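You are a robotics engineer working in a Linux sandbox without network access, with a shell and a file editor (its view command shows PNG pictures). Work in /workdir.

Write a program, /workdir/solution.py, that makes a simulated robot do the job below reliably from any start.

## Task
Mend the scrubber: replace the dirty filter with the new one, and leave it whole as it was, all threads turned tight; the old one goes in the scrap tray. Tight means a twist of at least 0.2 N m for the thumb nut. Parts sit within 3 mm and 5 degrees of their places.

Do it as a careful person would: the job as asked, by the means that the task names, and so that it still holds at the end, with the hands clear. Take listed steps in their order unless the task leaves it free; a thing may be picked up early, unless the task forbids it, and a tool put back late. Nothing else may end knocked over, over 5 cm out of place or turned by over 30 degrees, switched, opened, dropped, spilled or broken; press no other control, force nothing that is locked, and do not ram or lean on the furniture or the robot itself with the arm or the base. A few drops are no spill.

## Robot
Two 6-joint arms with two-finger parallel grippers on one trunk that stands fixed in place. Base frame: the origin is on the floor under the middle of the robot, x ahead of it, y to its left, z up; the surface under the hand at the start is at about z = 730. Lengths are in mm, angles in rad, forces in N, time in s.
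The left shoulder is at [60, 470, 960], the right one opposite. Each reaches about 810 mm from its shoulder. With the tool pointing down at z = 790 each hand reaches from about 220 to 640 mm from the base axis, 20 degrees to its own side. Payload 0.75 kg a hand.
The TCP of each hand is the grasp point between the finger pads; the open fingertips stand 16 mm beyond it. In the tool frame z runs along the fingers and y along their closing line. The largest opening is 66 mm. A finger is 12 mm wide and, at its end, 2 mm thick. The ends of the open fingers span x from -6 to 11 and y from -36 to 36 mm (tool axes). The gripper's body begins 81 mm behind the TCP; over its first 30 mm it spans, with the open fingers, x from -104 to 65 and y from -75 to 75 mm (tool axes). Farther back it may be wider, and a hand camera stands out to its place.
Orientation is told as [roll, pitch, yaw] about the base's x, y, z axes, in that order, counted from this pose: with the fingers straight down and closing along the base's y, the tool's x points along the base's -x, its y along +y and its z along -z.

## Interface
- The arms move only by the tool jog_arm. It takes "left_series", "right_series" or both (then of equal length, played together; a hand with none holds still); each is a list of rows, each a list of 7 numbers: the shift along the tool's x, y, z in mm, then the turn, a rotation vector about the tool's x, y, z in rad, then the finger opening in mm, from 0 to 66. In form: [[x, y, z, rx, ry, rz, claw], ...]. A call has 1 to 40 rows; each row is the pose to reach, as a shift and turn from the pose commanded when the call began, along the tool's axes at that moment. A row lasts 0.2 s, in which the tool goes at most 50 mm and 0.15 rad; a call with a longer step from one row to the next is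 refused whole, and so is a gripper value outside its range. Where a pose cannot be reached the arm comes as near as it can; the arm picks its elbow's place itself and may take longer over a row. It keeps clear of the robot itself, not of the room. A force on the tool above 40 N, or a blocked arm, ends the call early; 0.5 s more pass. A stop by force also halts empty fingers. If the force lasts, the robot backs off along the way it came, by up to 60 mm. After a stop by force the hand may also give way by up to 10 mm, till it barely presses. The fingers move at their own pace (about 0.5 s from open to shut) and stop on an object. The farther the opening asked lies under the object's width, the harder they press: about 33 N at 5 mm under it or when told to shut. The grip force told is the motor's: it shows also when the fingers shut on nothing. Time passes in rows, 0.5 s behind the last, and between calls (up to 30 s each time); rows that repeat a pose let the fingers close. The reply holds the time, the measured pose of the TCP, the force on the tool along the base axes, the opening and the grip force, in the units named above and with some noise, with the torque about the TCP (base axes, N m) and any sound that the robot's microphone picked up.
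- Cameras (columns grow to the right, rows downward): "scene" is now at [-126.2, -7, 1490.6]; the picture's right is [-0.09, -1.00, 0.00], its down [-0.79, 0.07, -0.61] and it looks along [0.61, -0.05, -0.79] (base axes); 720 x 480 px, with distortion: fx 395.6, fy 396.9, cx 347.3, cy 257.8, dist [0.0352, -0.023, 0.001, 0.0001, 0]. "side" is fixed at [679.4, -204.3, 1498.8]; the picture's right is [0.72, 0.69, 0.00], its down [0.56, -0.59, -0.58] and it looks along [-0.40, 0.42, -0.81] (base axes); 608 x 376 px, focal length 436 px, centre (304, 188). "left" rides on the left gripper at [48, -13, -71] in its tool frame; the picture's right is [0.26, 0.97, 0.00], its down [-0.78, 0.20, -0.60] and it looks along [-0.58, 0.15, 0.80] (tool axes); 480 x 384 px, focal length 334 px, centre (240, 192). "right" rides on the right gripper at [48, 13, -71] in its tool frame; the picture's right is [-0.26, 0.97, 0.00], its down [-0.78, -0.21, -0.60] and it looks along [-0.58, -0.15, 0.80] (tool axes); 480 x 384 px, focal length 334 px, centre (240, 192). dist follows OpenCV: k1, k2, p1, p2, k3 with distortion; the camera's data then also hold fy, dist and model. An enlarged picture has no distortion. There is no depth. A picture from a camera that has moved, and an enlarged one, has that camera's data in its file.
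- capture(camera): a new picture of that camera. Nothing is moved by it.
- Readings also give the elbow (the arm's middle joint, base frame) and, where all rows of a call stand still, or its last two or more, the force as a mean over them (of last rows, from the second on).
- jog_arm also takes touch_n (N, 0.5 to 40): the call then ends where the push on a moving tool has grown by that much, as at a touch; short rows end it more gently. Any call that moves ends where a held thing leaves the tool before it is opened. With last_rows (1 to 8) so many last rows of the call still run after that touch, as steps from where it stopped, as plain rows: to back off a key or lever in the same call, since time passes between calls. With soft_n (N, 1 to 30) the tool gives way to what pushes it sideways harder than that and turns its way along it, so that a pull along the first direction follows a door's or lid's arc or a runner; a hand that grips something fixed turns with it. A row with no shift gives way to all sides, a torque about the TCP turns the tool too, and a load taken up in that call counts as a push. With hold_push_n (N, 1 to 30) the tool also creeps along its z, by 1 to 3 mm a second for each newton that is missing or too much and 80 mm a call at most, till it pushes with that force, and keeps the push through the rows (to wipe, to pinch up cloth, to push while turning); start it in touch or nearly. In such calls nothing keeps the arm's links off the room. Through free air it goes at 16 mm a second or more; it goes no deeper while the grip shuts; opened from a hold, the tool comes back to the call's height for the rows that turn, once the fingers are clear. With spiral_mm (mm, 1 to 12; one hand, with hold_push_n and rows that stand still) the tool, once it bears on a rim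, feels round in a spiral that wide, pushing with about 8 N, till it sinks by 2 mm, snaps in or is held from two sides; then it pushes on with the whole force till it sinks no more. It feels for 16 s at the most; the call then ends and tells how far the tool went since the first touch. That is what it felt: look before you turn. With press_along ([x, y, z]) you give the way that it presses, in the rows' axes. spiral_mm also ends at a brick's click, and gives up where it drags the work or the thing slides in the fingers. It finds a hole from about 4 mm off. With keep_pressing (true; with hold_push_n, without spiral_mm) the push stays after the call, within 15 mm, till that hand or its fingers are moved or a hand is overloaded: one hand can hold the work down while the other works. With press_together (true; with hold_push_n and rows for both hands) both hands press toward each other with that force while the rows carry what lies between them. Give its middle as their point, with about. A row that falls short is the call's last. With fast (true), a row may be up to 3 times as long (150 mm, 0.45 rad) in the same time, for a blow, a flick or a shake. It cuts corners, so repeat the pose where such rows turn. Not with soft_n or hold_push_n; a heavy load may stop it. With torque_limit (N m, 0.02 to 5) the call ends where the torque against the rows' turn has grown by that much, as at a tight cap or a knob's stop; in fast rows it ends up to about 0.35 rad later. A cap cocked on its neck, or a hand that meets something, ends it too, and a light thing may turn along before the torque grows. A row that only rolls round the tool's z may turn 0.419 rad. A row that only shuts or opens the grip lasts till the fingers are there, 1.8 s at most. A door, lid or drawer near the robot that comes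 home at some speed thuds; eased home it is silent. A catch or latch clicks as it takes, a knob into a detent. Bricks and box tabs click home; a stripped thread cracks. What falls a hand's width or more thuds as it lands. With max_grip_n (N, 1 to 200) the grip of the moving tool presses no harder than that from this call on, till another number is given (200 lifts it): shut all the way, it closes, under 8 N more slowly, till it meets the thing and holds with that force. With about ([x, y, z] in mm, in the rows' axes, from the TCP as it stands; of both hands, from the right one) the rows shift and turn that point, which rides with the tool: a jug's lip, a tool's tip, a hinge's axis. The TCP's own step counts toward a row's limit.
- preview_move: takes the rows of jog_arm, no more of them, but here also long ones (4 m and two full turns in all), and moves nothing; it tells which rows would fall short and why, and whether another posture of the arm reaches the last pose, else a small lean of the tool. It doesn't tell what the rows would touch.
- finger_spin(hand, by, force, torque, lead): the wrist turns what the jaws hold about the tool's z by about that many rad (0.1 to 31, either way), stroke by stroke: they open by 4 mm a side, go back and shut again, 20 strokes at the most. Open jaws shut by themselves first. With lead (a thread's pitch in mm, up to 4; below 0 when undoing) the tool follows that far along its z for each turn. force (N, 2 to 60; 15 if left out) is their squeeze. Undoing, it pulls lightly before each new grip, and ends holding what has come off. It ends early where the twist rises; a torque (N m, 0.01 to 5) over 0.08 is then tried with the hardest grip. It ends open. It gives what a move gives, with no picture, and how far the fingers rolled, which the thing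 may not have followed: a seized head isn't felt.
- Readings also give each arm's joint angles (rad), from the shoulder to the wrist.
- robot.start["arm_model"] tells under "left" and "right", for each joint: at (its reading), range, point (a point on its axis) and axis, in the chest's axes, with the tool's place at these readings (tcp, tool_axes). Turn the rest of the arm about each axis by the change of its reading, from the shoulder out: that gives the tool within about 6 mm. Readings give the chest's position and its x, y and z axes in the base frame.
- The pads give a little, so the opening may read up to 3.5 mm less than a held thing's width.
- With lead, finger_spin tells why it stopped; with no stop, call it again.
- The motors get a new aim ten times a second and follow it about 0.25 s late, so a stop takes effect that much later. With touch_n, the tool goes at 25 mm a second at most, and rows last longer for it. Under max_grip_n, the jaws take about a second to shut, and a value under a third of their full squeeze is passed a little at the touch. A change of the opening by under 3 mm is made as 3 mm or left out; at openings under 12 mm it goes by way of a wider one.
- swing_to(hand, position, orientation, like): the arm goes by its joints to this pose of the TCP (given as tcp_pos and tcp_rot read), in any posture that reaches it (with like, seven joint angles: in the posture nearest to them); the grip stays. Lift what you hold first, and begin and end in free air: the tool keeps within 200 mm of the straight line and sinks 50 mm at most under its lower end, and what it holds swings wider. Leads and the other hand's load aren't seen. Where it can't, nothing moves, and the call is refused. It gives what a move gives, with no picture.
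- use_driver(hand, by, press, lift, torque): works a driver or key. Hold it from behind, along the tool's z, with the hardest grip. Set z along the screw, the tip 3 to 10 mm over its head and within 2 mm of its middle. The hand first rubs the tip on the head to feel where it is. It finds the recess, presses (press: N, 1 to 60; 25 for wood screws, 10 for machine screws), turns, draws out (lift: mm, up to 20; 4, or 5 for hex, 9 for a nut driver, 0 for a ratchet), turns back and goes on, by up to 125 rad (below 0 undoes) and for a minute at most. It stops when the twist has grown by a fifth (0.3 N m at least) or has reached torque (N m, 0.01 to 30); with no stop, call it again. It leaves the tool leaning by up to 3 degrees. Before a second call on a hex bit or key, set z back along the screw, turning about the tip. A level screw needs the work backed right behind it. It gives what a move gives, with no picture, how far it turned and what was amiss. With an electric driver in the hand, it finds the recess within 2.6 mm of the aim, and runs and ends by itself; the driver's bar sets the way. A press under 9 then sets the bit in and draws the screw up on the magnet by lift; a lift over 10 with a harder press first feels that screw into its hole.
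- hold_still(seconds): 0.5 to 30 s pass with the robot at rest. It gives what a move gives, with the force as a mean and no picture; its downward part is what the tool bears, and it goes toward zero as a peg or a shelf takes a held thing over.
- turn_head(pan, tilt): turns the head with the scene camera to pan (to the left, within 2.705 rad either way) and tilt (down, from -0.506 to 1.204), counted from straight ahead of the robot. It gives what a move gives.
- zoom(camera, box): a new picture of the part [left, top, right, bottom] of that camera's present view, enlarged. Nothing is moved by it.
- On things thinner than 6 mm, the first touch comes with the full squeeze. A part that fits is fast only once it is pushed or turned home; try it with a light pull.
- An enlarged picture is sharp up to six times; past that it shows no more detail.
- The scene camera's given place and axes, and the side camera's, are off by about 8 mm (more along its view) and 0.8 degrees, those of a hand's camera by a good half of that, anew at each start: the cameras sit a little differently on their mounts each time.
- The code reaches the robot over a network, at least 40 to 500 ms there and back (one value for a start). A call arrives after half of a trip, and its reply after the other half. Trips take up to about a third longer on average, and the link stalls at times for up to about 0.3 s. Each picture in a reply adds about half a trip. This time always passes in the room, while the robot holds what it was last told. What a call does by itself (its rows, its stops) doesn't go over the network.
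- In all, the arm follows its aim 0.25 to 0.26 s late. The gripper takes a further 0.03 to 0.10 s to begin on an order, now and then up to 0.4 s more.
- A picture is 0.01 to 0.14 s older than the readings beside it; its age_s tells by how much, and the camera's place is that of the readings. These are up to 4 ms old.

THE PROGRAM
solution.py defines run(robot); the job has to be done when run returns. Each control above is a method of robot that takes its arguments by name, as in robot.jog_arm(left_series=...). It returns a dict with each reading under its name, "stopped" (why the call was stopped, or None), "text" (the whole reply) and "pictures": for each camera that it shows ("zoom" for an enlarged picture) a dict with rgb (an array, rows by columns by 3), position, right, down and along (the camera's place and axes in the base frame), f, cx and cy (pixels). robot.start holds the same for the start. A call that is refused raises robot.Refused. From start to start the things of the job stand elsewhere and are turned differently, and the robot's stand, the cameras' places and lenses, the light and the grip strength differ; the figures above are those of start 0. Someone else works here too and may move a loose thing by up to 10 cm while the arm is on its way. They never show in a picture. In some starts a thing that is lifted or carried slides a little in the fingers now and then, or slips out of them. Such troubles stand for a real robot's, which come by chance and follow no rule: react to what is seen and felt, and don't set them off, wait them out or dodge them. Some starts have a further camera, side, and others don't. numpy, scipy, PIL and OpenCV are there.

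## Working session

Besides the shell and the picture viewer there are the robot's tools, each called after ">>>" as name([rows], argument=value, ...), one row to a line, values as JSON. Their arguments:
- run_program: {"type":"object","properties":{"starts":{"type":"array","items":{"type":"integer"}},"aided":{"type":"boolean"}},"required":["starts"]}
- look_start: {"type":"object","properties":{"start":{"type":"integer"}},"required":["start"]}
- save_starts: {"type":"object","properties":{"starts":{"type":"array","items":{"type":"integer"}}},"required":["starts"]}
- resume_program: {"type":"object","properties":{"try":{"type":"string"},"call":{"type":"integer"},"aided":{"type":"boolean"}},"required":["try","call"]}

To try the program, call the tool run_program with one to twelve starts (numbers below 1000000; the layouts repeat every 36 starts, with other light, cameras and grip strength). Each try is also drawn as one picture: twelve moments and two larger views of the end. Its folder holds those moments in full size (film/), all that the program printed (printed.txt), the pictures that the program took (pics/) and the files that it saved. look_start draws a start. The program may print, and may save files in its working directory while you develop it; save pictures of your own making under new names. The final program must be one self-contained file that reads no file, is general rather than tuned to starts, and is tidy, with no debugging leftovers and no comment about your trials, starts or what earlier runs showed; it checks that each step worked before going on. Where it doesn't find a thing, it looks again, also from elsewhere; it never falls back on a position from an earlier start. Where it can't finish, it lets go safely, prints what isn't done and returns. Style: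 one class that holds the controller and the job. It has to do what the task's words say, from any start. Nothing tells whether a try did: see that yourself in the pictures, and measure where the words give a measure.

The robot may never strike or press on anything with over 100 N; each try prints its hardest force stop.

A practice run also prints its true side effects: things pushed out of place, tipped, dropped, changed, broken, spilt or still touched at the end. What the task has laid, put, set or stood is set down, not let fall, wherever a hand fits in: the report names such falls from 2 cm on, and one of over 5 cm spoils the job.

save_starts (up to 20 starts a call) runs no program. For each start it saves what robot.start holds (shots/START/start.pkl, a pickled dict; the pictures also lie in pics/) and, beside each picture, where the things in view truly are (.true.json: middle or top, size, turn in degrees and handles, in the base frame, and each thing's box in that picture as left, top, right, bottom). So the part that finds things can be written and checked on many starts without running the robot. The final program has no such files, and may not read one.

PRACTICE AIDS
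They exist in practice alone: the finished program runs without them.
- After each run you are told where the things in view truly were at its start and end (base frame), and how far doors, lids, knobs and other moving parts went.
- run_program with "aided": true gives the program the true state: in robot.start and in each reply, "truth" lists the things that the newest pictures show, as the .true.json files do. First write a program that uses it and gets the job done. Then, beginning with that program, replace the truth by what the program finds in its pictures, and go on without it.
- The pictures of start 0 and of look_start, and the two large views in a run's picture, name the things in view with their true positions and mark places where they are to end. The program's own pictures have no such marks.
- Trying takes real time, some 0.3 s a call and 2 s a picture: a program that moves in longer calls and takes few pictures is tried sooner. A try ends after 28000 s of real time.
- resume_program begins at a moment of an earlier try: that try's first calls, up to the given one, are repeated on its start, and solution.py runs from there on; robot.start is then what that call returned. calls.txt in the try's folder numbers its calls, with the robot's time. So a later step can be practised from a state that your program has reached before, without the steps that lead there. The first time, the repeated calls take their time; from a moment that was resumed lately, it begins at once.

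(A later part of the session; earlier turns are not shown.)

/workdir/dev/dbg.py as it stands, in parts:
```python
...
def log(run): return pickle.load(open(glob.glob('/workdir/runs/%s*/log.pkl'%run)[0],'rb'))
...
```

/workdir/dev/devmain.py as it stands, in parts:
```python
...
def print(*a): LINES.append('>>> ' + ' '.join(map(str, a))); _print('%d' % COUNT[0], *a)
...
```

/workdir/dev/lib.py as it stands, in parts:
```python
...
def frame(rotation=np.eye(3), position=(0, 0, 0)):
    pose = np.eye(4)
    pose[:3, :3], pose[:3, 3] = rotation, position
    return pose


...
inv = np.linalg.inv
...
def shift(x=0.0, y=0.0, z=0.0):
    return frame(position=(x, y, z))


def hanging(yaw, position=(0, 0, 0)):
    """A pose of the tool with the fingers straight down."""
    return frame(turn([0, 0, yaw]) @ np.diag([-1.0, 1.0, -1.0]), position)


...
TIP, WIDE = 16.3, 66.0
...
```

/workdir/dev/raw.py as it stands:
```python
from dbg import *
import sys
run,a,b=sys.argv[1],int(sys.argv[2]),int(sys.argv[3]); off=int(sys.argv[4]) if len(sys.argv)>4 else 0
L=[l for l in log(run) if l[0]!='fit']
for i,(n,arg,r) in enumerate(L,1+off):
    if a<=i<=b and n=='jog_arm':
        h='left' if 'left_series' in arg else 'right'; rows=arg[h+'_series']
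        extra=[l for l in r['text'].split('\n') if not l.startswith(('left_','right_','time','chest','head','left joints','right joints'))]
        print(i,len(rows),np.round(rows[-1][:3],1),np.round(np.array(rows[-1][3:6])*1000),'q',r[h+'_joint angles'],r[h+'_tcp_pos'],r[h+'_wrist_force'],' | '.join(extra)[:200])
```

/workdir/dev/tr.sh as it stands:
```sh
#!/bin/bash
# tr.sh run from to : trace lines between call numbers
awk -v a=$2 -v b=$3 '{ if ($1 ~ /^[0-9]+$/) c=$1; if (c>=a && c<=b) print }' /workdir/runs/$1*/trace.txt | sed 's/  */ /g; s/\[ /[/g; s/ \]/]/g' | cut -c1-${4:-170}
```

```bash
cd /workdir/dev; python st.py 031_start3 031_start7 031_start12 031_start14
```

```text
031_start3
62 g32 d51 miss-0 z829>830 dxy0,1 tilt0>1 hand[-1 -3  1] Fz12>6 M-0.07 
74 g33 d314 miss0 z829>830 dxy0,0 tilt0>0 hand[ 1  1 -1] Fz11>8 M0.00 
87 g33 d314 miss0 z830>831 dxy0,0 tilt0>0 hand[ 1  1 -1] Fz4>14 M-0.04 
102 g33 d314 miss1 z831>832 dxy0,0 tilt0>0 hand[2 1 0] Fz13>9 M-0.06 
119 g33 d314 miss2 z832>833 dxy0,-1 tilt0>0 hand[1 0 0] Fz7>12 M-0.06 
135 g33 d315 miss1 z833>834 dxy0,1 tilt0>0 hand[1 1 0] Fz12>14 M-0.07 
157 g33 d-315 miss0 z834>833 dxy0,1 tilt0>0 hand[-1  0 -2] Fz14>6 M0.01 
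169 g33 d-314 miss-0 z833>832 dxy-1,1 tilt0>0 hand[-1  0 -2] Fz4>1 M0.03 
205 g33 d-314 miss1 z832>831 dxy-1,0 tilt0>0 hand[ 0  0 -2] Fz6>4 M0.02 
218 g33 d-314 miss1 z831>830 dxy0,0 tilt0>0 hand[ 0  0 -2] Fz8>8 M0.08 
238 g33 d-314 miss1 z830>830 dxy0,-1 tilt0>0 hand[ 0 -2 -2] Fz12>13 M0.03 
303 g33 d50 miss15 z829>829 dxy-1,1 tilt1>0 hand[ 0 -2 -1] Fz15>12 M-0.07 
319 g33 d314 miss2 z829>830 dxy0,0 tilt1>0 hand[ 1  1 -1] Fz9>13 M0.00 
338 g33 d314 miss2 z830>831 dxy0,0 tilt0>0 hand[ 1  1 -1] Fz6>14 M-0.02 
351 g33 d314 miss1 z831>832 dxy0,0 tilt0>0 hand[ 2  1 -1] Fz7>13 M-0.02 
376 g33 d314 miss-1 z832>833 dxy0,0 tilt0>0 hand[1 0 0] Fz7>4 M-0.03 
387 g33 d314 miss-0 z833>834 dxy0,0 tilt0>0 hand[1 1 0] Fz11>4 M0.00 
405 g33 d315 miss1 z834>835 dxy0,0 tilt0>0 hand[1 1 0] Fz11>6 M-0.04 
419 g33 d99 miss-0 z835>835 dxy0,1 tilt0>0 hand[ 0 -1  0] Fz4>2 M0.00 
436 g33 d314 miss1 z835>835 dxy0,0 tilt0>0 hand[1 0 0] Fz5>13 M-0.10 
031_start7
78 g33 d51 miss0 z829>830 dxy0,0 tilt0>0 hand[-1 -3  0] Fz10>6 M-0.08 
90 g33 d314 miss1 z829>830 dxy0,0 tilt0>0 hand[0 0 0] Fz14>5 M-0.01 
102 g33 d314 miss1 z830>831 dxy0,1 tilt0>0 hand[1 1 0] Fz12>13 M-0.07 
129 g33 d314 miss1 z831>832 dxy0,1 tilt0>0 hand[2 2 0] Fz8>11 M-0.04 
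142 g32 d315 miss1 z832>833 dxy-1,1 tilt0>0 hand[1 1 0] Fz6>6 M0.00 
157 g34 d314 miss-1 z833>834 dxy0,0 tilt0>0 hand[0 0 0] Fz13>4 M0.00 
184 g33 d-313 miss-2 z834>833 dxy0,1 tilt0>0 hand[-2  0  0] Fz8>3 M0.08 
195 g33 d-314 miss0 z833>832 dxy0,0 tilt0>0 hand[-2 -1 -1] Fz5>3 M0.03 
215 g33 d-314 miss1 z832>831 dxy0,-1 tilt0>0 hand[ 0  0 -2] Fz7>3 M0.04 
232 g33 d-39 miss0 z831>831 dxy0,0 tilt0>0 hand[1 0 0] Fz1>-0 M-0.05 STOP
411 g33 d50 miss26 z829>830 dxy0,1 tilt0>0 hand[-2 -3 -1] Fz4>3 M-0.12 
425 g33 d315 miss1 z830>830 dxy0,0 tilt0>0 hand[0 0 0] Fz2>6 M-0.01 
438 g33 d314 miss0 z830>831 dxy0,0 tilt0>0 hand[1 0 0] Fz8>14 M-0.03 
452 g33 d314 miss0 z831>832 dxy0,-1 tilt0>0 hand[0 0 0] Fz9>5 M-0.01 
464 g33 d314 miss-0 z832>833 dxy0,0 tilt0>0 hand[1 1 1] Fz14>7 M-0.01 
478 g33 d314 miss0 z833>834 dxy0,0 tilt0>0 hand[2 2 0] Fz5>4 M0.03 
491 g33 d314 miss0 z834>834 dxy0,1 tilt0>0 hand[2 2 0] Fz6>9 M-0.04 
506 g33 d97 miss0 z835>835 dxy0,1 tilt0>0 hand[ 0 -2  1] Fz10>-1 M-0.02 
525 g33 d314 miss0 z835>835 dxy1,-1 tilt0>0 hand[1 0 0] Fz5>9 M-0.02 
031_start12
50 g33 d51 miss1 z829>829 dxy-1,0 tilt0>0 hand[ 0 -3  0] Fz9>9 M-0.01 
62 g33 d315 miss2 z829>830 dxy0,0 tilt0>0 hand[ 2  1 -1] Fz8>10 M-0.04 
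76 g33 d314 miss-0 z830>831 dxy0,0 tilt0>0 hand[ 1  1 -1] Fz4>4 M-0.02 
87 g33 d314 miss-1 z831>832 dxy0,0 tilt0>0 hand[ 1  1 -1] Fz6>8 M-0.05 
115 g33 d314 miss0 z832>833 dxy0,0 tilt0>0 hand[2 2 0] Fz6>14 M-0.01 
133 g33 d314 miss2 z833>834 dxy0,0 tilt0>0 hand[ 2  1 -1] Fz13>14 M0.00 
151 g33 d-314 miss3 z834>833 dxy0,0 tilt0>0 hand[-1 -1 -2] Fz4>5 M0.02 
164 g33 d-314 miss3 z833>832 dxy0,0 tilt0>0 hand[-1 -2 -2] Fz6>1 M0.04 
177 g33 d-314 miss2 z832>831 dxy0,0 tilt0>0 hand[-1 -1 -3] Fz5>4 M0.00 
189 g33 d-314 miss1 z831>830 dxy0,0 tilt0>0 hand[-1  0 -2] Fz4>6 M0.01 
200 g33 d-314 miss1 z830>829 dxy0,0 tilt0>0 hand[ 0  0 -2] Fz11>10 M0.07 
268 g33 d51 miss20 z829>829 dxy0,0 tilt0>0 hand[ 0 -2 -1] Fz4>8 M-0.10 
286 g33 d314 miss0 z829>830 dxy0,0 tilt0>0 hand[2 1 0] Fz10>4 M-0.06 
298 g33 d314 miss-0 z830>831 dxy-1,0 tilt0>0 hand[ 1  1 -2] Fz5>12 M-0.04 
319 g33 d314 miss0 z831>832 dxy0,0 tilt0>0 hand[ 1  1 -1] Fz4>9 M-0.04 
331 g33 d314 miss1 z832>833 dxy0,0 tilt0>0 hand[ 1 -1 -1] Fz15>7 M-0.04 
345 g33 d314 miss1 z833>834 dxy0,-1 tilt0>0 hand[ 1  0 -1] Fz8>16 M-0.01 
357 g33 d315 miss1 z834>835 dxy0,-1 tilt0>0 hand[ 1  1 -1] Fz4>9 M-0.07 
370 g34 d97 miss0 z835>835 dxy-1,1 tilt0>0 hand[ 0 -2  0] Fz5>9 M-0.04 
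383 g33 d314 miss1 z835>835 dxy0,0 tilt0>0 hand[ 1  0 -1] Fz12>12 M-0.02 
031_start14
35 g33 d51 miss1 z829>830 dxy0,0 tilt0>0 hand[ 0 -2  0] Fz4>5 M-0.07 
46 g33 d314 miss-0 z829>830 dxy0,0 tilt0>0 hand[1 0 1] Fz6>11 M-0.01 
61 g33 d314 miss0 z830>831 dxy-1,0 tilt0>0 hand[1 1 0] Fz10>16 M-0.04 
74 g33 d314 miss-0 z831>832 dxy0,0 tilt0>0 hand[1 0 0] Fz8>15 M-0.03 
86 g33 d315 miss-0 z832>833 dxy1,0 tilt0>0 hand[1 0 1] Fz7>12 M-0.03 
100 g33 d314 miss-0 z833>834 dxy-1,0 tilt0>0 hand[2 2 0] Fz8>14 M-0.07 
113 g32 d314 miss0 z834>835 dxy0,0 tilt0>0 hand[1 0 0] Fz7>14 M-0.02 
127 g33 d97 miss0 z835>835 dxy0,1 tilt0>1 hand[ 1 -2  0] Fz7>7 M-0.03 
140 g33 d314 miss-0 z835>835 dxy0,0 tilt0>1 hand[2 0 0] Fz7>12 M-0.02 
164 g32 d51 miss-0 z829>829 dxy0,0 tilt0>0 hand[-1 -2  0] Fz8>6 M-0.03 
176 g33 d314 miss1 z829>830 dxy0,0 tilt0>0 hand[1 1 0] Fz2>2 M-0.02 
194 g33 d314 miss1 z830>831 dxy0,-1 tilt0>0 hand[2 1 0] Fz6>9 M-0.02 
214 g33 d314 miss-1 z831>832 dxy0,0 tilt0>0 hand[2 2 0] Fz13>12 M0.01 
229 g33 d314 miss0 z832>833 dxy0,0 tilt0>0 hand[0 0 0] Fz3>11 M-0.02 
267 g33 d314 miss1 z833>834 dxy0,0 tilt0>0 hand[1 0 0] Fz2>9 M-0.03 
279 g33 d314 miss0 z834>835 dxy0,0 tilt0>0 hand[0 0 0] Fz5>14 M-0.07 
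294 g33 d97 miss0 z835>835 dxy0,1 tilt0>0 hand[ 0 -3  0] Fz6>13 M-0.07 
312 g33 d314 miss1 z835>835 dxy0,0 tilt0>1 hand[1 1 0] Fz3>2 M-0.03 
```

```bash
cd /workdir/dev; ./tr.sh 031_start3 169 205 150; ./tr.sh 031_start7 228 260 190; grep wrench ../runs/031_start*/trace.txt | cut -c9-60 | tr '\n' ' '
```

```text
169 t269 TRUE nut 429,-1,832,178,0
169 t269 roll J7 -2.736 gap 24.5 33.1 F [-5.0, 6.6, 1.4] M 0.03 [427.7 -2. 847.7]
174 t275 lift 3 -0.8
176 t278 sight left True #39 0.76 [0. -0.2 -0.3 -0. -0. -0.4] s1 [429.3 32.8 739.2] -91.4 [15 10 -16 -28 4 36] 
176 t278 rise 2.86 exp 2.76 #40 0.58 [0.2 -0.1 0.1 0. -0.1 0.]
179 t283 settle 2 True [0.4 -0.7 1.3 1.6 1.1 -0.]
181 t285 roll J7 2.744 gap 24.5 32.7 F [-7.1, 9.7, -0.3] M 0.05 [427.4 0.8 843.1]
183 t287 settle 1 True [-0.2 -0.5 -1.7 1.7 1.4 -0.1]
185 t289 TRUE base 429,35,787,-90,1; fan 429,35,817,-90,1; cart 429,35,798,-90,1; old 429,35,778,-90,1; nut 428,0,834,177,1
185 t289 roll J7 2.745 gap 24.5 33.9 F [-7.6, 9.9, -0.4] M -0.04 [426.8 1.2 843.4]
186 t290 TRUE base 430,35,785,-90,0; fan 430,35,815,-90,0; cart 430,35,796,-90,0; old 430,35,776,-90,0; nut 430,71,829,-90,0 430,-1,832,177,0
190 t295 settle 3 True [0.5 -1.1 2. 1.1 1. 0.]
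192 t297 TRUE nut 429,0,834,177,1
192 t297 roll J7 2.744 gap 24.5 33.1 F [-5.6, 8.3, -0.4] M 0.0 [427.1 2. 841.8]
193 t298 TRUE nut 430,-1,832,177,0
197 t303 settle 3 True [0.2 0.6 1.5 2. 1.5 -0.1]
199 t305 roll J7 2.744 gap 24.5 32.8 F [7.2, -7.5, 4.1] M -0.03 [428.9 -2.6 843.1]
203 t309 roll J7 2.740 gap 24.5 33.7 F [3.2, -4.8, 0.3] M -0.04 [427.5 -0.8 845.1]
205 t314 TRUE nut 429,-1,831,-138,0
205 t314 roll J7 -2.740 gap 24.5 33.4 F [-1.9, 1.6, 4.4] M 0.02 [428. -1.5 842.3]
228 t319 settle 1 True [1.4 -0.1 2.7 0.1 0.3 -0.1]
230 t321 roll J7 2.747 gap 24.9 32.9 F [2.7, -2.5, 1.4] M -0.02 [423.4 3.8 841.9]
232 t323 STOP row 3 (left hand): the torque grew by the amount asked
232 t323 TRUE nut 428,1,831,-170,0
232 t323 roll J7 2.075 gap 24.9 33.0 F [2.0, -1.7, -0.3] M -0.05 [424.5 3.7 841.6]
234 t325 lift 1 -0.6
236 t326 sight left True #40 0.73 [-0.2 0.1 0.2 -0.1 -0.1 0.3] s1 [425.3 38.9 739.2] -91.3 [29 11 -20 -87 33 -89] 
236 t326 rise 1.64 exp 0.00 #41 0.55 [-0.1 0.1 1.6 -0.1 0. 0.]
241 t332 settle 4 True [-0.5 0.6 0.3 -0. 0.4 -0.]
243 t334 TRUE nut 429,1,833,-170,1
243 t334 roll J7 2.747 gap 24.6 32.8 F [0.3, -0.9, 0.0] M 0.02 [424. 6. 844.2]
244 t335 TRUE nut 429,0,831,-169,0
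245 t336 TRUE nut 429,0,831,180,0
245 t336 roll J7 2.556 gap 24.6 33.6 F [-2.1, 2.1, 4.5] M 0.07 [424.9 4.8 842.4]
246 t338 TRUE nut 429,0,831,168,0
246 t338 roll J7 2.349 gap 24.6 33.2 F [-1.2, 1.5, 6.1] M 0.01 [425.1 4.8 842.2]
247 t339 TRUE nut 429,0,831,157,0
247 t339 roll J7 2.154 gap 24.6 33.1 F [6.0, -7.2, 9.2] M 0.01 [425.6 4.7 842.1]
248 t340 TRUE nut 428,1,831,145,0
248 t340 roll J7 1.950 gap 24.6 33.2 F [3.3, -2.8, 3.8] M 0.01 [425.2 5.2 842.3]
249 t341 TRUE nut 428,1,831,134,0
249 t341 roll J7 1.752 gap 24.6 32.7 F [9.9, -12.3, 10.9] M 0.05 [425.8 4.8 842.2]
250 t342 TRUE nut 428,1,831,122,0
250 t342 roll J7 1.555 gap 24.6 33.3 F [-0.4, 0.1, 2.1] M 0.09 [425.6 4.6 842.2]
251 t344 TRUE nut 427,1,831,111,1
251 t344 roll J7 1.354 gap 24.6 33.6 F [-2.3, 3.0, 0.5] M 0.06 [425.7 4.2 842.5]
252 t345 TRUE nut 427,1,831,99,1
252 t345 roll J7 1.152 gap 24.6 32.9 F [-0.4, 0.4, 2.4] M 0.09 [425.7 3.7 842.8]
253 t346 TRUE fan 427,37,815,-90,1; nut 427,1,831,88,1
253 t346 roll J7 0.950 gap 24.6 32.7 F [5.6, -7.5, 6.3] M 0.04 [425.7 3.3 842.7]
254 t348 TRUE tray 450,202,751,-90,0; nut 427,1,831,76,1
254 t348 roll J7 0.754 gap 24.6 33.2 F [9.8, -13.5, 8.1] M 0.05 [425.5 2.7 842.5]
254 t348 wrench 0.080
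257 t351 lift 1 2.4
259 t353 sight left True #42 0.75 [-0.1 -0.5 -0. 0. -0.1 0.1] s1 [425. 39.1 739.1] -91.3 [29 12 -20 -87 34 -89] 
259 t353 rise 1.89 exp 0.00 #43 0.56 [0.3 0.2 1.9 0. 0. -0.]
031_start12/trace.txt:223 t378 wrench 0.290 031_start12/trace.txt:243 t405 wrench 0.330 031_start3/trace.txt:261 t391 wrench 0.277 031_start3/trace.txt:282 t416 wrench 0.267 031_start4/trace.txt:240 t328 wrench 0.307 031_start4/trace.txt:259 t348 wrench 0.287 031_start7/trace.txt:254 t348 wrench 0.080 031_start7/trace.txt:275 t371 wrench 0.060 031_start7/trace.txt:304 t403 wrench 0.060 031_start7/trace.txt:326 t429 wrench 0.073 031_start7/trace.txt:347 t452 wrench 0.057 031_start7/trace.txt:376 t486 wrench 0.260 031_start7/trace.txt:392 t504 wrench 0.320 031_start9/trace.txt:219 t395 wrench 0.293 031_start9/trace.txt:240 t425 wrench 0.283 
```

```bash
cd /workdir/dev; cat > t15.py <<'E'
from dbg import *
import sys,os
for run in sys.argv[1:]:
  rows=[]
  for d in sorted(glob.glob('/workdir/runs/%s*'%run)):
    L=[l for l in log(os.path.basename(d)) if l[0]!='fit']
    def pose(r): return frame(Rotation.from_euler('xyz',r['left_tcp_rot']).as_matrix(),r['left_tcp_pos'])@hanging(0)@shift(z=TIP)
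    for i in range(3,len(L)-3):
        n,a,r=L[i]
        if n!='jog_arm' or 'left_series' not in a or not all('left_tcp_pos' in L[k][2] for k in (i-1,i-2)): continue
        s=np.array(a['left_series'])
        if len(s)==1 and abs(s[0,:6]).max()==0 and s[0,6]==0 and 23<r['left_finger_gap']<26 and L[i-1][2]['left_finger_gap']>30 and r['left_tcp_pos'][2]>800:
            p0,p1,p2=pose(L[i-2][2]),pose(L[i-1][2]),pose(r); bear=len(L[i-1][1].get('left_series',[]))==1
            nxt=L[i+1][1].get('left_series',[[0]*7]); rej=nxt[0][6]>30
            far=np.hypot(r['left_tcp_pos'][0]-60,r['left_tcp_pos'][1]-470)>560
            rows.append((far,rej,bear,*(inv(p0)@p1)[:3,3]*bear,*(inv(p1)@p2)[:3,3],np.sign(r['left_joint angles'][6])))
  R=np.array(rows,float)
  for far in (0,1):
    for rej in (0,1):
      T=R[(R[:,0]==far)&(R[:,1]==rej)]
      if len(T): print(run,'far',far,'rej',rej,len(T),'bear',T[:,2].mean().round(2),'d bear',T[:,3:6].mean(0),T[:,3:6].std(0),'d grip',T[:,6:9].mean(0),T[:,6:9].std(0))
E
python t15.py 030 031; python raw.py 031_start3 177 204 | cut -c1-150
```

```text
030 far 0 rej 0 258 bear 0.93 d bear [-0.19  0.03 -0.06] [0.75 0.46 0.47] d grip [ 0.16 -0.08  0.06] [0.49 0.51 0.43]
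030 far 0 rej 1 18 bear 1.0 d bear [-0.15  0.14 -0.3 ] [1.39 0.67 1.01] d grip [ 0.21 -0.15 -0.05] [0.95 0.55 0.29]
030 far 1 rej 0 128 bear 0.93 d bear [ 0.09  0.06 -0.01] [0.76 0.5  2.36] d grip [-0.19 -0.27  0.35] [0.73 0.69 2.14]
030 far 1 rej 1 48 bear 0.96 d bear [ 0.12  0.07 -0.33] [0.95 0.54 3.08] d grip [ 0.19 -0.12  0.45] [0.92 0.62 2.04]
031 far 0 rej 0 36 bear 0.94 d bear [-0.08 -0.01 -0.09] [0.87 0.5  0.43] d grip [0.1  0.02 0.01] [0.21 0.32 0.14]
031 far 0 rej 1 3 bear 1.0 d bear [-0.88  0.56  0.24] [0.39 0.41 0.23] d grip [-0.34  0.12  0.04] [0.41 0.34 0.04]
031 far 1 rej 0 151 bear 0.96 d bear [-0.03 -0.08  0.11] [0.73 0.44 2.2 ] d grip [ 0.03 -0.13  0.1 ] [0.45 0.55 1.39]
031 far 1 rej 1 56 bear 0.98 d bear [0.24 0.14 0.16] [1.21 0.64 3.6 ] d grip [ 0.16 -0.22 -0.02] [0.58 0.62 0.98]
177 1 [-2.1  0.6  9.6] [ -6. -15.  -0.] q [0.897, 1.03, 0.0, 0.532, 0.028, 1.518, 2.745] [429.8, -2.4, 866.5] [-6.0, 7.7, -1.2] 
178 4 [-5.7 -0.9 21.4] [-12. -26.  -5.] q [0.895, 1.03, 0.0, 0.581, 0.028, 1.484, 2.744] [428.6, 0.4, 852.0] [2.2, -2.2, 2.5] 
179 3 [-1.4 -0.5  3.7] [-3. -7. -2.] q [0.894, 1.051, 0.0, 0.559, 0.03, 1.501, 2.744] [429.1, 2.1, 846.3] [-7.7, 9.5, -0.1] 
180 1 [ 1.3 -0.4 -5.9] [4. 9. 0.] q [0.894, 1.052, 0.0, 0.565, 0.028, 1.496, 2.744] [428.8, 3.2, 842.9] [5.2, -7.1, 0.5] 
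181 1 [0. 0. 0.] [0. 0. 0.] q [0.892, 1.052, 0.0, 0.564, 0.028, 1.503, 2.744] [428.9, 3.8, 844.0] [-7.1, 9.7, -0.3] 
182 1 [0. 0. 0.] [0. 0. 0.] q [0.892, 1.052, 0.0, 0.562, 0.031, 1.503, 2.744] [428.3, 3.2, 844.1] [-1.2, 0.7, 0.1] 
183 3 [  5.1   1.  -19.6] [14. 31.  6.] q [0.894, 1.045, 0.0, 0.56, 0.028, 1.501, 2.744] [429.6, 1.9, 849.2] [-1.5, 3.0, -3.2] 
184 1 [-4.1  1.2 17.7] [-12. -28.  -1.] q [0.894, 1.045, 0.0, 0.583, 0.028, 1.485, 2.745] [428.3, 3.1, 842.7] [5.6, -7.3, -0.2] 
185 1 [0. 0. 0.] [0. 0. 0.] q [0.892, 1.045, 0.0, 0.578, 0.028, 1.496, 2.745] [428.2, 4.3, 844.3] [-7.6, 9.9, -0.4] 
186 1 [0. 0. 0.] [0. 0. 0.] q [0.892, 1.044, 0.0, 0.593, 0.028, 1.478, 2.745] [428.1, 4.5, 840.0] [7.3, -9.1, 3.1] 
187 1 [-3.   0.6  7.7] [ -5. -11.  -2.] q [0.892, 1.035, 0.0, 0.609, 0.028, 1.466, 2.745] [428.0, 4.6, 839.9] [7.9, -9.0, 6.0] 
188 3 [ 10.5  -2.7 -30.6] [28. 69.  3.] q [0.894, 1.019, 0.0, 0.599, 0.03, 1.459, 2.745] [431.3, -0.5, 853.1] [7.0, -7.0, -1.1] 
189 2 [-11.2   4.1  28.6] [-30. -73.   1.] q [0.897, 1.061, 0.0, 0.531, 0.028, 1.517, 2.745] [428.8, -0.1, 848.7] [-5.2, 6.4, 0.0] 
190 3 [-2.3 -3.3 -0.1] [-2. -4. -6.] q [0.894, 1.063, 0.0, 0.536, 0.026, 1.52, 2.744] [429.0, 2.4, 845.6] [3.4, -4.0, 1.8] 
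191 1 [ 0.9 -0.3 -4.5] [3. 7. 0.] q [0.894, 1.063, 0.0, 0.552, 0.026, 1.51, 2.744] [428.3, 3.5, 840.8] [6.4, -6.3, 0.6] 
192 1 [0. 0. 0.] [0. 0. 0.] q [0.892, 1.063, 0.0, 0.545, 0.026, 1.522, 2.744] [428.5, 5.2, 842.6] [-5.6, 8.3, -0.4] 
193 1 [0. 0. 0.] [0. 0. 0.] q [0.892, 1.063, 0.0, 0.555, 0.026, 1.508, 2.744] [429.1, 4.7, 839.8] [7.0, -7.9, 2.8] 
194 1 [-2.1  0.7  7. ] [-4. -9. -1.] q [0.892, 1.052, 0.0, 0.578, 0.026, 1.491, 2.744] [429.0, 4.7, 839.7] [7.8, -10.5, 5.8] 
195 3 [ 12.3  -0.8 -32.7] [28. 78.  6.] q [0.894, 1.025, 0.0, 0.578, 0.031, 1.475, 2.744] [431.2, -1.3, 856.8] [4.3, -6.1, -1.3] 
196 3 [-12.8   2.8  32.1] [-24. -75.   1.] q [0.894, 1.031, 0.0, 0.593, 0.024, 1.485, 2.744] [428.1, 3.9, 847.5] [-6.3, 8.6, -1.5] 
197 3 [ 3.2  0.1 -0. ] [-1. 16. -0.] q [0.895, 1.042, 0.0, 0.579, 0.03, 1.48, 2.744] [429.2, 0.9, 846.1] [-4.4, 6.3, -0.5] 
198 1 [ 1.4 -0.4 -5.9] [4. 9. 0.] q [0.895, 1.042, 0.0, 0.579, 0.03, 1.475, 2.744] [429.3, 0.3, 845.3] [4.2, -5.8, 1.0] 
199 1 [0. 0. 0.] [0. 0. 0.] q [0.894, 1.04, 0.0, 0.588, 0.028, 1.466, 2.744] [430.3, 0.7, 843.9] [7.2, -7.5, 4.1] 
200 1 [0. 0. 0.] [0. 0. 0.] q [0.894, 1.04, 0.0, 0.567, 0.03, 1.487, 2.74] [430.3, 0.2, 850.0] [-6.6, 8.9, 0.1] 
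201 1 [-1.2  0.4  0.3] [-3. -6. -0.] q [0.894, 1.04, 0.0, 0.581, 0.031, 1.48, 2.74] [429.2, 1.5, 846.0] [4.3, -4.7, 1.5] 
202 1 [-0.6  0.1 -0.2] [-1. -2. -0.] q [0.894, 1.04, 0.0, 0.581, 0.031, 1.48, 2.74] [429.1, 1.6, 845.6] [4.1, -4.4, 0.7] 
203 1 [0. 0. 0.] [0. 0. 0.] q [0.892, 1.04, 0.0, 0.579, 0.03, 1.485, 2.74] [428.9, 2.3, 846.0] [3.2, -4.8, 0.3] 
204 1 [-3.3  0.6 13.4] [ -9. -21.  -1.] q [0.892, 1.038, 0.0, 0.586, 0.031, 1.475, 2.74] [430.0, 2.0, 845.1] [-4.0, 4.0, 5.9] 
```

```bash
cd /workdir/dev; f() { ./tr.sh $1 $2 $3 150 | grep -v "settle\|move\| lift\|roll" | sed 's/left right nut/nut/'; }; f 031_start4 385 524 | grep -v "TRUE nut.*,7[6-9][0-9],\|TRUE nut.*,8[0-9][0-9],"
```

```text
396 t518 sight left True #69 0.80 [0.1 -0.4 -0.6 -0. -0. 0.] s1 [436.1 39.4 739.7] -90.3 [23 7 -7 -80 -25 16] 
396 t518 rise 4.93 exp 5.65 #70 0.60 [-0.1 -0.1 -0.7 0. 0. -0.]
414 t538 hold right nut True #71 0.54 [0.1 -0.5 0.1 -0.3 0.5 -0.] [-0.4 -0.3 0.5 0.3 -1. 0.]
415 t538 spots scrap tray 0.49 [453.1 204. 739.6] y0 t0.0
415 t538 spots new filter 0.77 [340.9 -77.3 738.7] y22 t0.0; 0.07 [457.1 290.2 739.8] y0 t0.0; 0.06 [357.5 295.7 740.] y0 t0.0; 0.05 [595.8 128.6 740.
415 t538 place right nut [346.2 69.9 739.7] y-0 t0.0
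417 t545 hold right nut True #78 0.46 [-0.4 0.1 0.9 0.1 0.6 -0.] [-0.8 -0.2 1.4 0.3 -0.4 0.]
419 t550 TRUE nut 341,68,745,-3,0
423 t554 look nut True #79 0.54 [0.7 0.2 0.2 0. 0.1 0.] [347.6 71.4 740.1] y-0 t0.0
423 t554 ===== 8 overturn
423 t554 plan right nut left 0.68 [-11. 0. -1.3] [347.6 71.4 753.1] y-135 t180.0
425 t563 look nut True #80 0.75 [0.1 0.3 0.1 0.3 -0.6 0.] [347.9 71.2 752.8] y-135 t180.0
427 t565 look nut True #81 0.52 [0.2 0. -0.4 0.1 -0. 0.] [348.1 71.4 752.9] y-135 t180.0
432 t572 TRUE nut 341,67,758,-4,0
433 t572 hold right nut True #82 0.56 [-1.6 0.2 -1.7 -0.2 -0.5 -0.] [-6.6 -0.5 14.8 -0.7 140.3 0.6]
434 t572 spots scrap tray 0.14 [467.4 191.3 739.9] y85 t0.0
434 t572 spots new filter 0.31 [340.7 -77.2 739.] y22 t0.0; 0.05 [265.1 288.6 739.6] y1 t0.0; 0.04 [532.8 -213.8 739.9] y0 t0.0; 0.03 [413.7 -188.2 73
434 t572 place right nut [326.8 102.9 752.2] y45 t90.0
436 t584 hold right nut True #88 0.68 [-0.1 -0.1 -0.7 -0. -0.8 -0.] [-6.9 -0.6 15.4 -0.7 139.5 0.6]
438 t589 TRUE nut 327,105,752,136,89
439 t589 TRUE nut 329,103,753,136,89
440 t590 TRUE nut 330,101,752,135,90
442 t592 look nut True #89 0.52 [-0.3 -2.6 -0.6 0.2 -0.2 0.] [333.5 99.7 753.3] y45 t90.0
442 t592 plan right nut left 0.68 [-6.9 0. 16.9] [333.5 99.7 753.3] y45 t90.0
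444 t598 look nut True #90 0.41 [5.6 1.7 1.8 -0.3 0.5 0.] [334.2 102.2 750.7] y45 t90.0
446 t601 look nut True #91 0.51 [-3. 0.2 -4.3 1.1 -0.5 -0.] [330.9 99.3 752.7] y44 t90.0
452 t608 hold right nut True #92 0.59 [0.2 -1.4 -0.2 0.1 -2. 0.] [-8.6 -0.1 4.9 0.4 48.8 -0.1]
453 t608 spots scrap tray 
453 t608 spots new filter 0.77 [340.9 -77.3 738.8] y22 t0.0; 0.07 [602.5 188.9 741.] y97 t0.0; 0.06 [265.3 294.8 740.] y0 t0.0; 0.04 [532.8 -213.8 739
453 t608 place right nut [346.2 69.9 739.7] y-0 t0.0
455 t615 hold right nut True #97 0.59 [-0.1 -0. -0.1 0.4 2.2 0.] [-8.8 -0.1 4.9 0.8 51. -0.2]
457 t620 TRUE nut 342,68,746,60,179
461 t623 look nut True #98 0.50 [-1.8 -0.3 1.4 -0.4 0.3 -0.] [350.1 68.7 740.7] y-1 t0.0
461 t623 OVERTURNED
461 t623 ===== 9 back
464 t628 spots right nut 0.51 [345.9 69.5 739.7] y-90 t0.0
466 t633 look nut True #103 0.77 [0.8 3.1 0.4 -0.6 0.7 -0.] [349. 70.5 752.6] y-90 t180.0
468 t637 look nut True #107 0.72 [-0.5 0.6 -5.2 -0.2 -0.1 0.] [349.1 70.9 752.4] y-90 t180.0
468 t637 plan right nut left 0.68 [-11. 0. -1.3] [349.1 70.9 752.4] y-135 t180.0
470 t645 look nut False #108 0.68 [-0.4 0.4 -0. -0. -0.6 -0.] [349.1 70.9 752.4] y-135 t180.0
>>> Trying again: the right nut is no longer where it was.
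474 t654 sight left True #110 0.77 [0.2 0.4 0.4 0.1 0. 0.7] s3 [436. 39.4 739.8] -89.8 [23 7 -6 -80 -25 15] 
474 t654 ===== 9 back
477 t658 spots right nut 0.49 [345.8 69.2 739.8] y-90 t0.0
479 t663 look nut True #115 0.78 [1.1 3.1 2.1 0.7 -0.7 0.] [348.3 70.7 752.1] y-90 t180.0
481 t668 look nut True #119 0.72 [-0.4 0.3 -4.9 -0.6 -0.2 0.] [348.3 71. 752.2] y-90 t180.0
481 t668 plan right nut left 0.68 [-11. 0. -1.3] [348.3 71. 752.2] y-135 t180.0
483 t675 look nut True #120 0.69 [0.3 0.7 -0.1 0.2 -0.8 -0.] [348.8 70.6 752.6] y-135 t180.0
485 t677 look nut True #121 0.58 [-0.2 0.1 0.4 0. 0. 0.] [348.7 70.3 752.6] y-135 t180.0
494 t689 TRUE nut 342,67,758,60,179
495 t689 hold right nut True #122 0.57 [-0.7 0.4 -1.1 -0.1 -0.7 0.] [-6.5 -0.4 14.2 -0.1 139.9 0.5]
496 t689 spots scrap tray 0.14 [468.9 191.1 739.9] y85 t0.0
496 t689 spots new filter 0.32 [340.7 -77.4 739.] y22 t0.0; 0.06 [265.1 294.6 740.5] y0 t0.0; 0.05 [266.2 -214.5 740.] y0 t0.0; 0.04 [417.6 -183.3 739
496 t689 place right nut [326.2 101.9 752.3] y45 t90.0
498 t700 hold right nut True #128 0.57 [0.2 0.1 0.5 -0.1 1.3 -0.] [-6.3 -0.3 13.7 -0.2 141.3 0.6]
499 t704 TRUE nut 325,104,752,-42,90
501 t706 TRUE nut 326,103,752,-44,90
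503 t708 look nut True #129 0.50 [-1.2 -1.6 -0.3 0.1 -0.2 0.] [329.7 102.5 753.] y45 t90.0
503 t708 plan right nut left 0.68 [-6.9 0. 16.9] [329.7 102.5 753.] y45 t90.0
505 t714 look nut True #130 0.71 [-0.1 1.6 -3.3 0.3 0.5 -0.] [326.1 101.2 752.5] y45 t90.0
507 t716 look nut True #131 0.64 [-0.8 -0.2 0. -0.5 0.4 -0.] [326.1 100.9 752.6] y45 t90.0
514 t725 hold right nut True #132 0.68 [-0.3 0.7 -0.4 0.2 -0.3 -0.] [-8.3 -0.5 4.8 -0.1 50.7 -0.8]
515 t725 spots scrap tray 
515 t725 spots new filter 0.80 [340.9 -77.5 738.7] y22 t0.0; 0.06 [265.2 288.4 740.1] y0 t0.0; 0.05 [266.3 -214.5 740.1] y0 t0.0; 0.02 [413.2 -187.3 7
515 t725 place right nut [345.9 69.1 739.8] y0 t0.0
517 t732 hold right nut True #137 0.66 [-0.7 0.1 0.2 -0.5 1.3 -0.] [-8.6 -0.4 5.4 -0.5 52. -0.6]
520 t739 TRUE nut 342,63,746,-10,1
524 t742 look nut True #138 0.68 [-0.9 -0.2 0.7 0. 0.1 0.] [349.2 64.6 740.6] y-0 t0.0
>>> The scrubber has its new filter, both nuts are tight and the dirty filter lies in the scrap tray.
>>> t 742.5 cpu 36
```

```bash
cd /workdir/dev; ls; wc -l see.py cat.py ctl.py eye.py job.py devmain.py m.py x1.py; cat mk.sh; cat m.py
```

```text
an1.py
an2.py
an3.py
an4.py
an5.py
an6.py
an7.py
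base.py
c2.py
c3.py
cat.py
col.py
creep.py
ctl.py
dbg.py
devmain.py
e1.py
e10.py
e11.py
e2.py
e3.py
e4.py
e5.py
e6.py
e7.py
e8.py
e9.py
ecc.py
ed.py
eye.py
fing.py
job.py
kin.py
lib.py
m.py
mk.sh
old
p1.py
r.py
raw.py
see.py
st.py
st2.py
t1.py
t10.py
t11.py
t12.py
t13.py
t14.py
t15.py
t2.py
t3.py
t4.py
t5.py
t6.py
t7.py
t8.py
t9.py
tr.sh
tw.py
v1
v2
v3
v4
v5
v6
v7
v8
vis.py
x1.py
zs.py
  285 see.py
   78 cat.py
  312 ctl.py
  316 eye.py
  548 job.py
   98 devmain.py
    1 m.py
   40 x1.py
 1678 total
#!/bin/bash
cd /workdir/dev; cat see.py cat.py ctl.py eye.py job.py > lib.py; cat lib.py devmain.py $1 > ../solution.py; python -c "import ast;ast.parse(open('../solution.py').read())"
RESUME, FIRST, LAST, CAP = None, 0, 11, 1750
```

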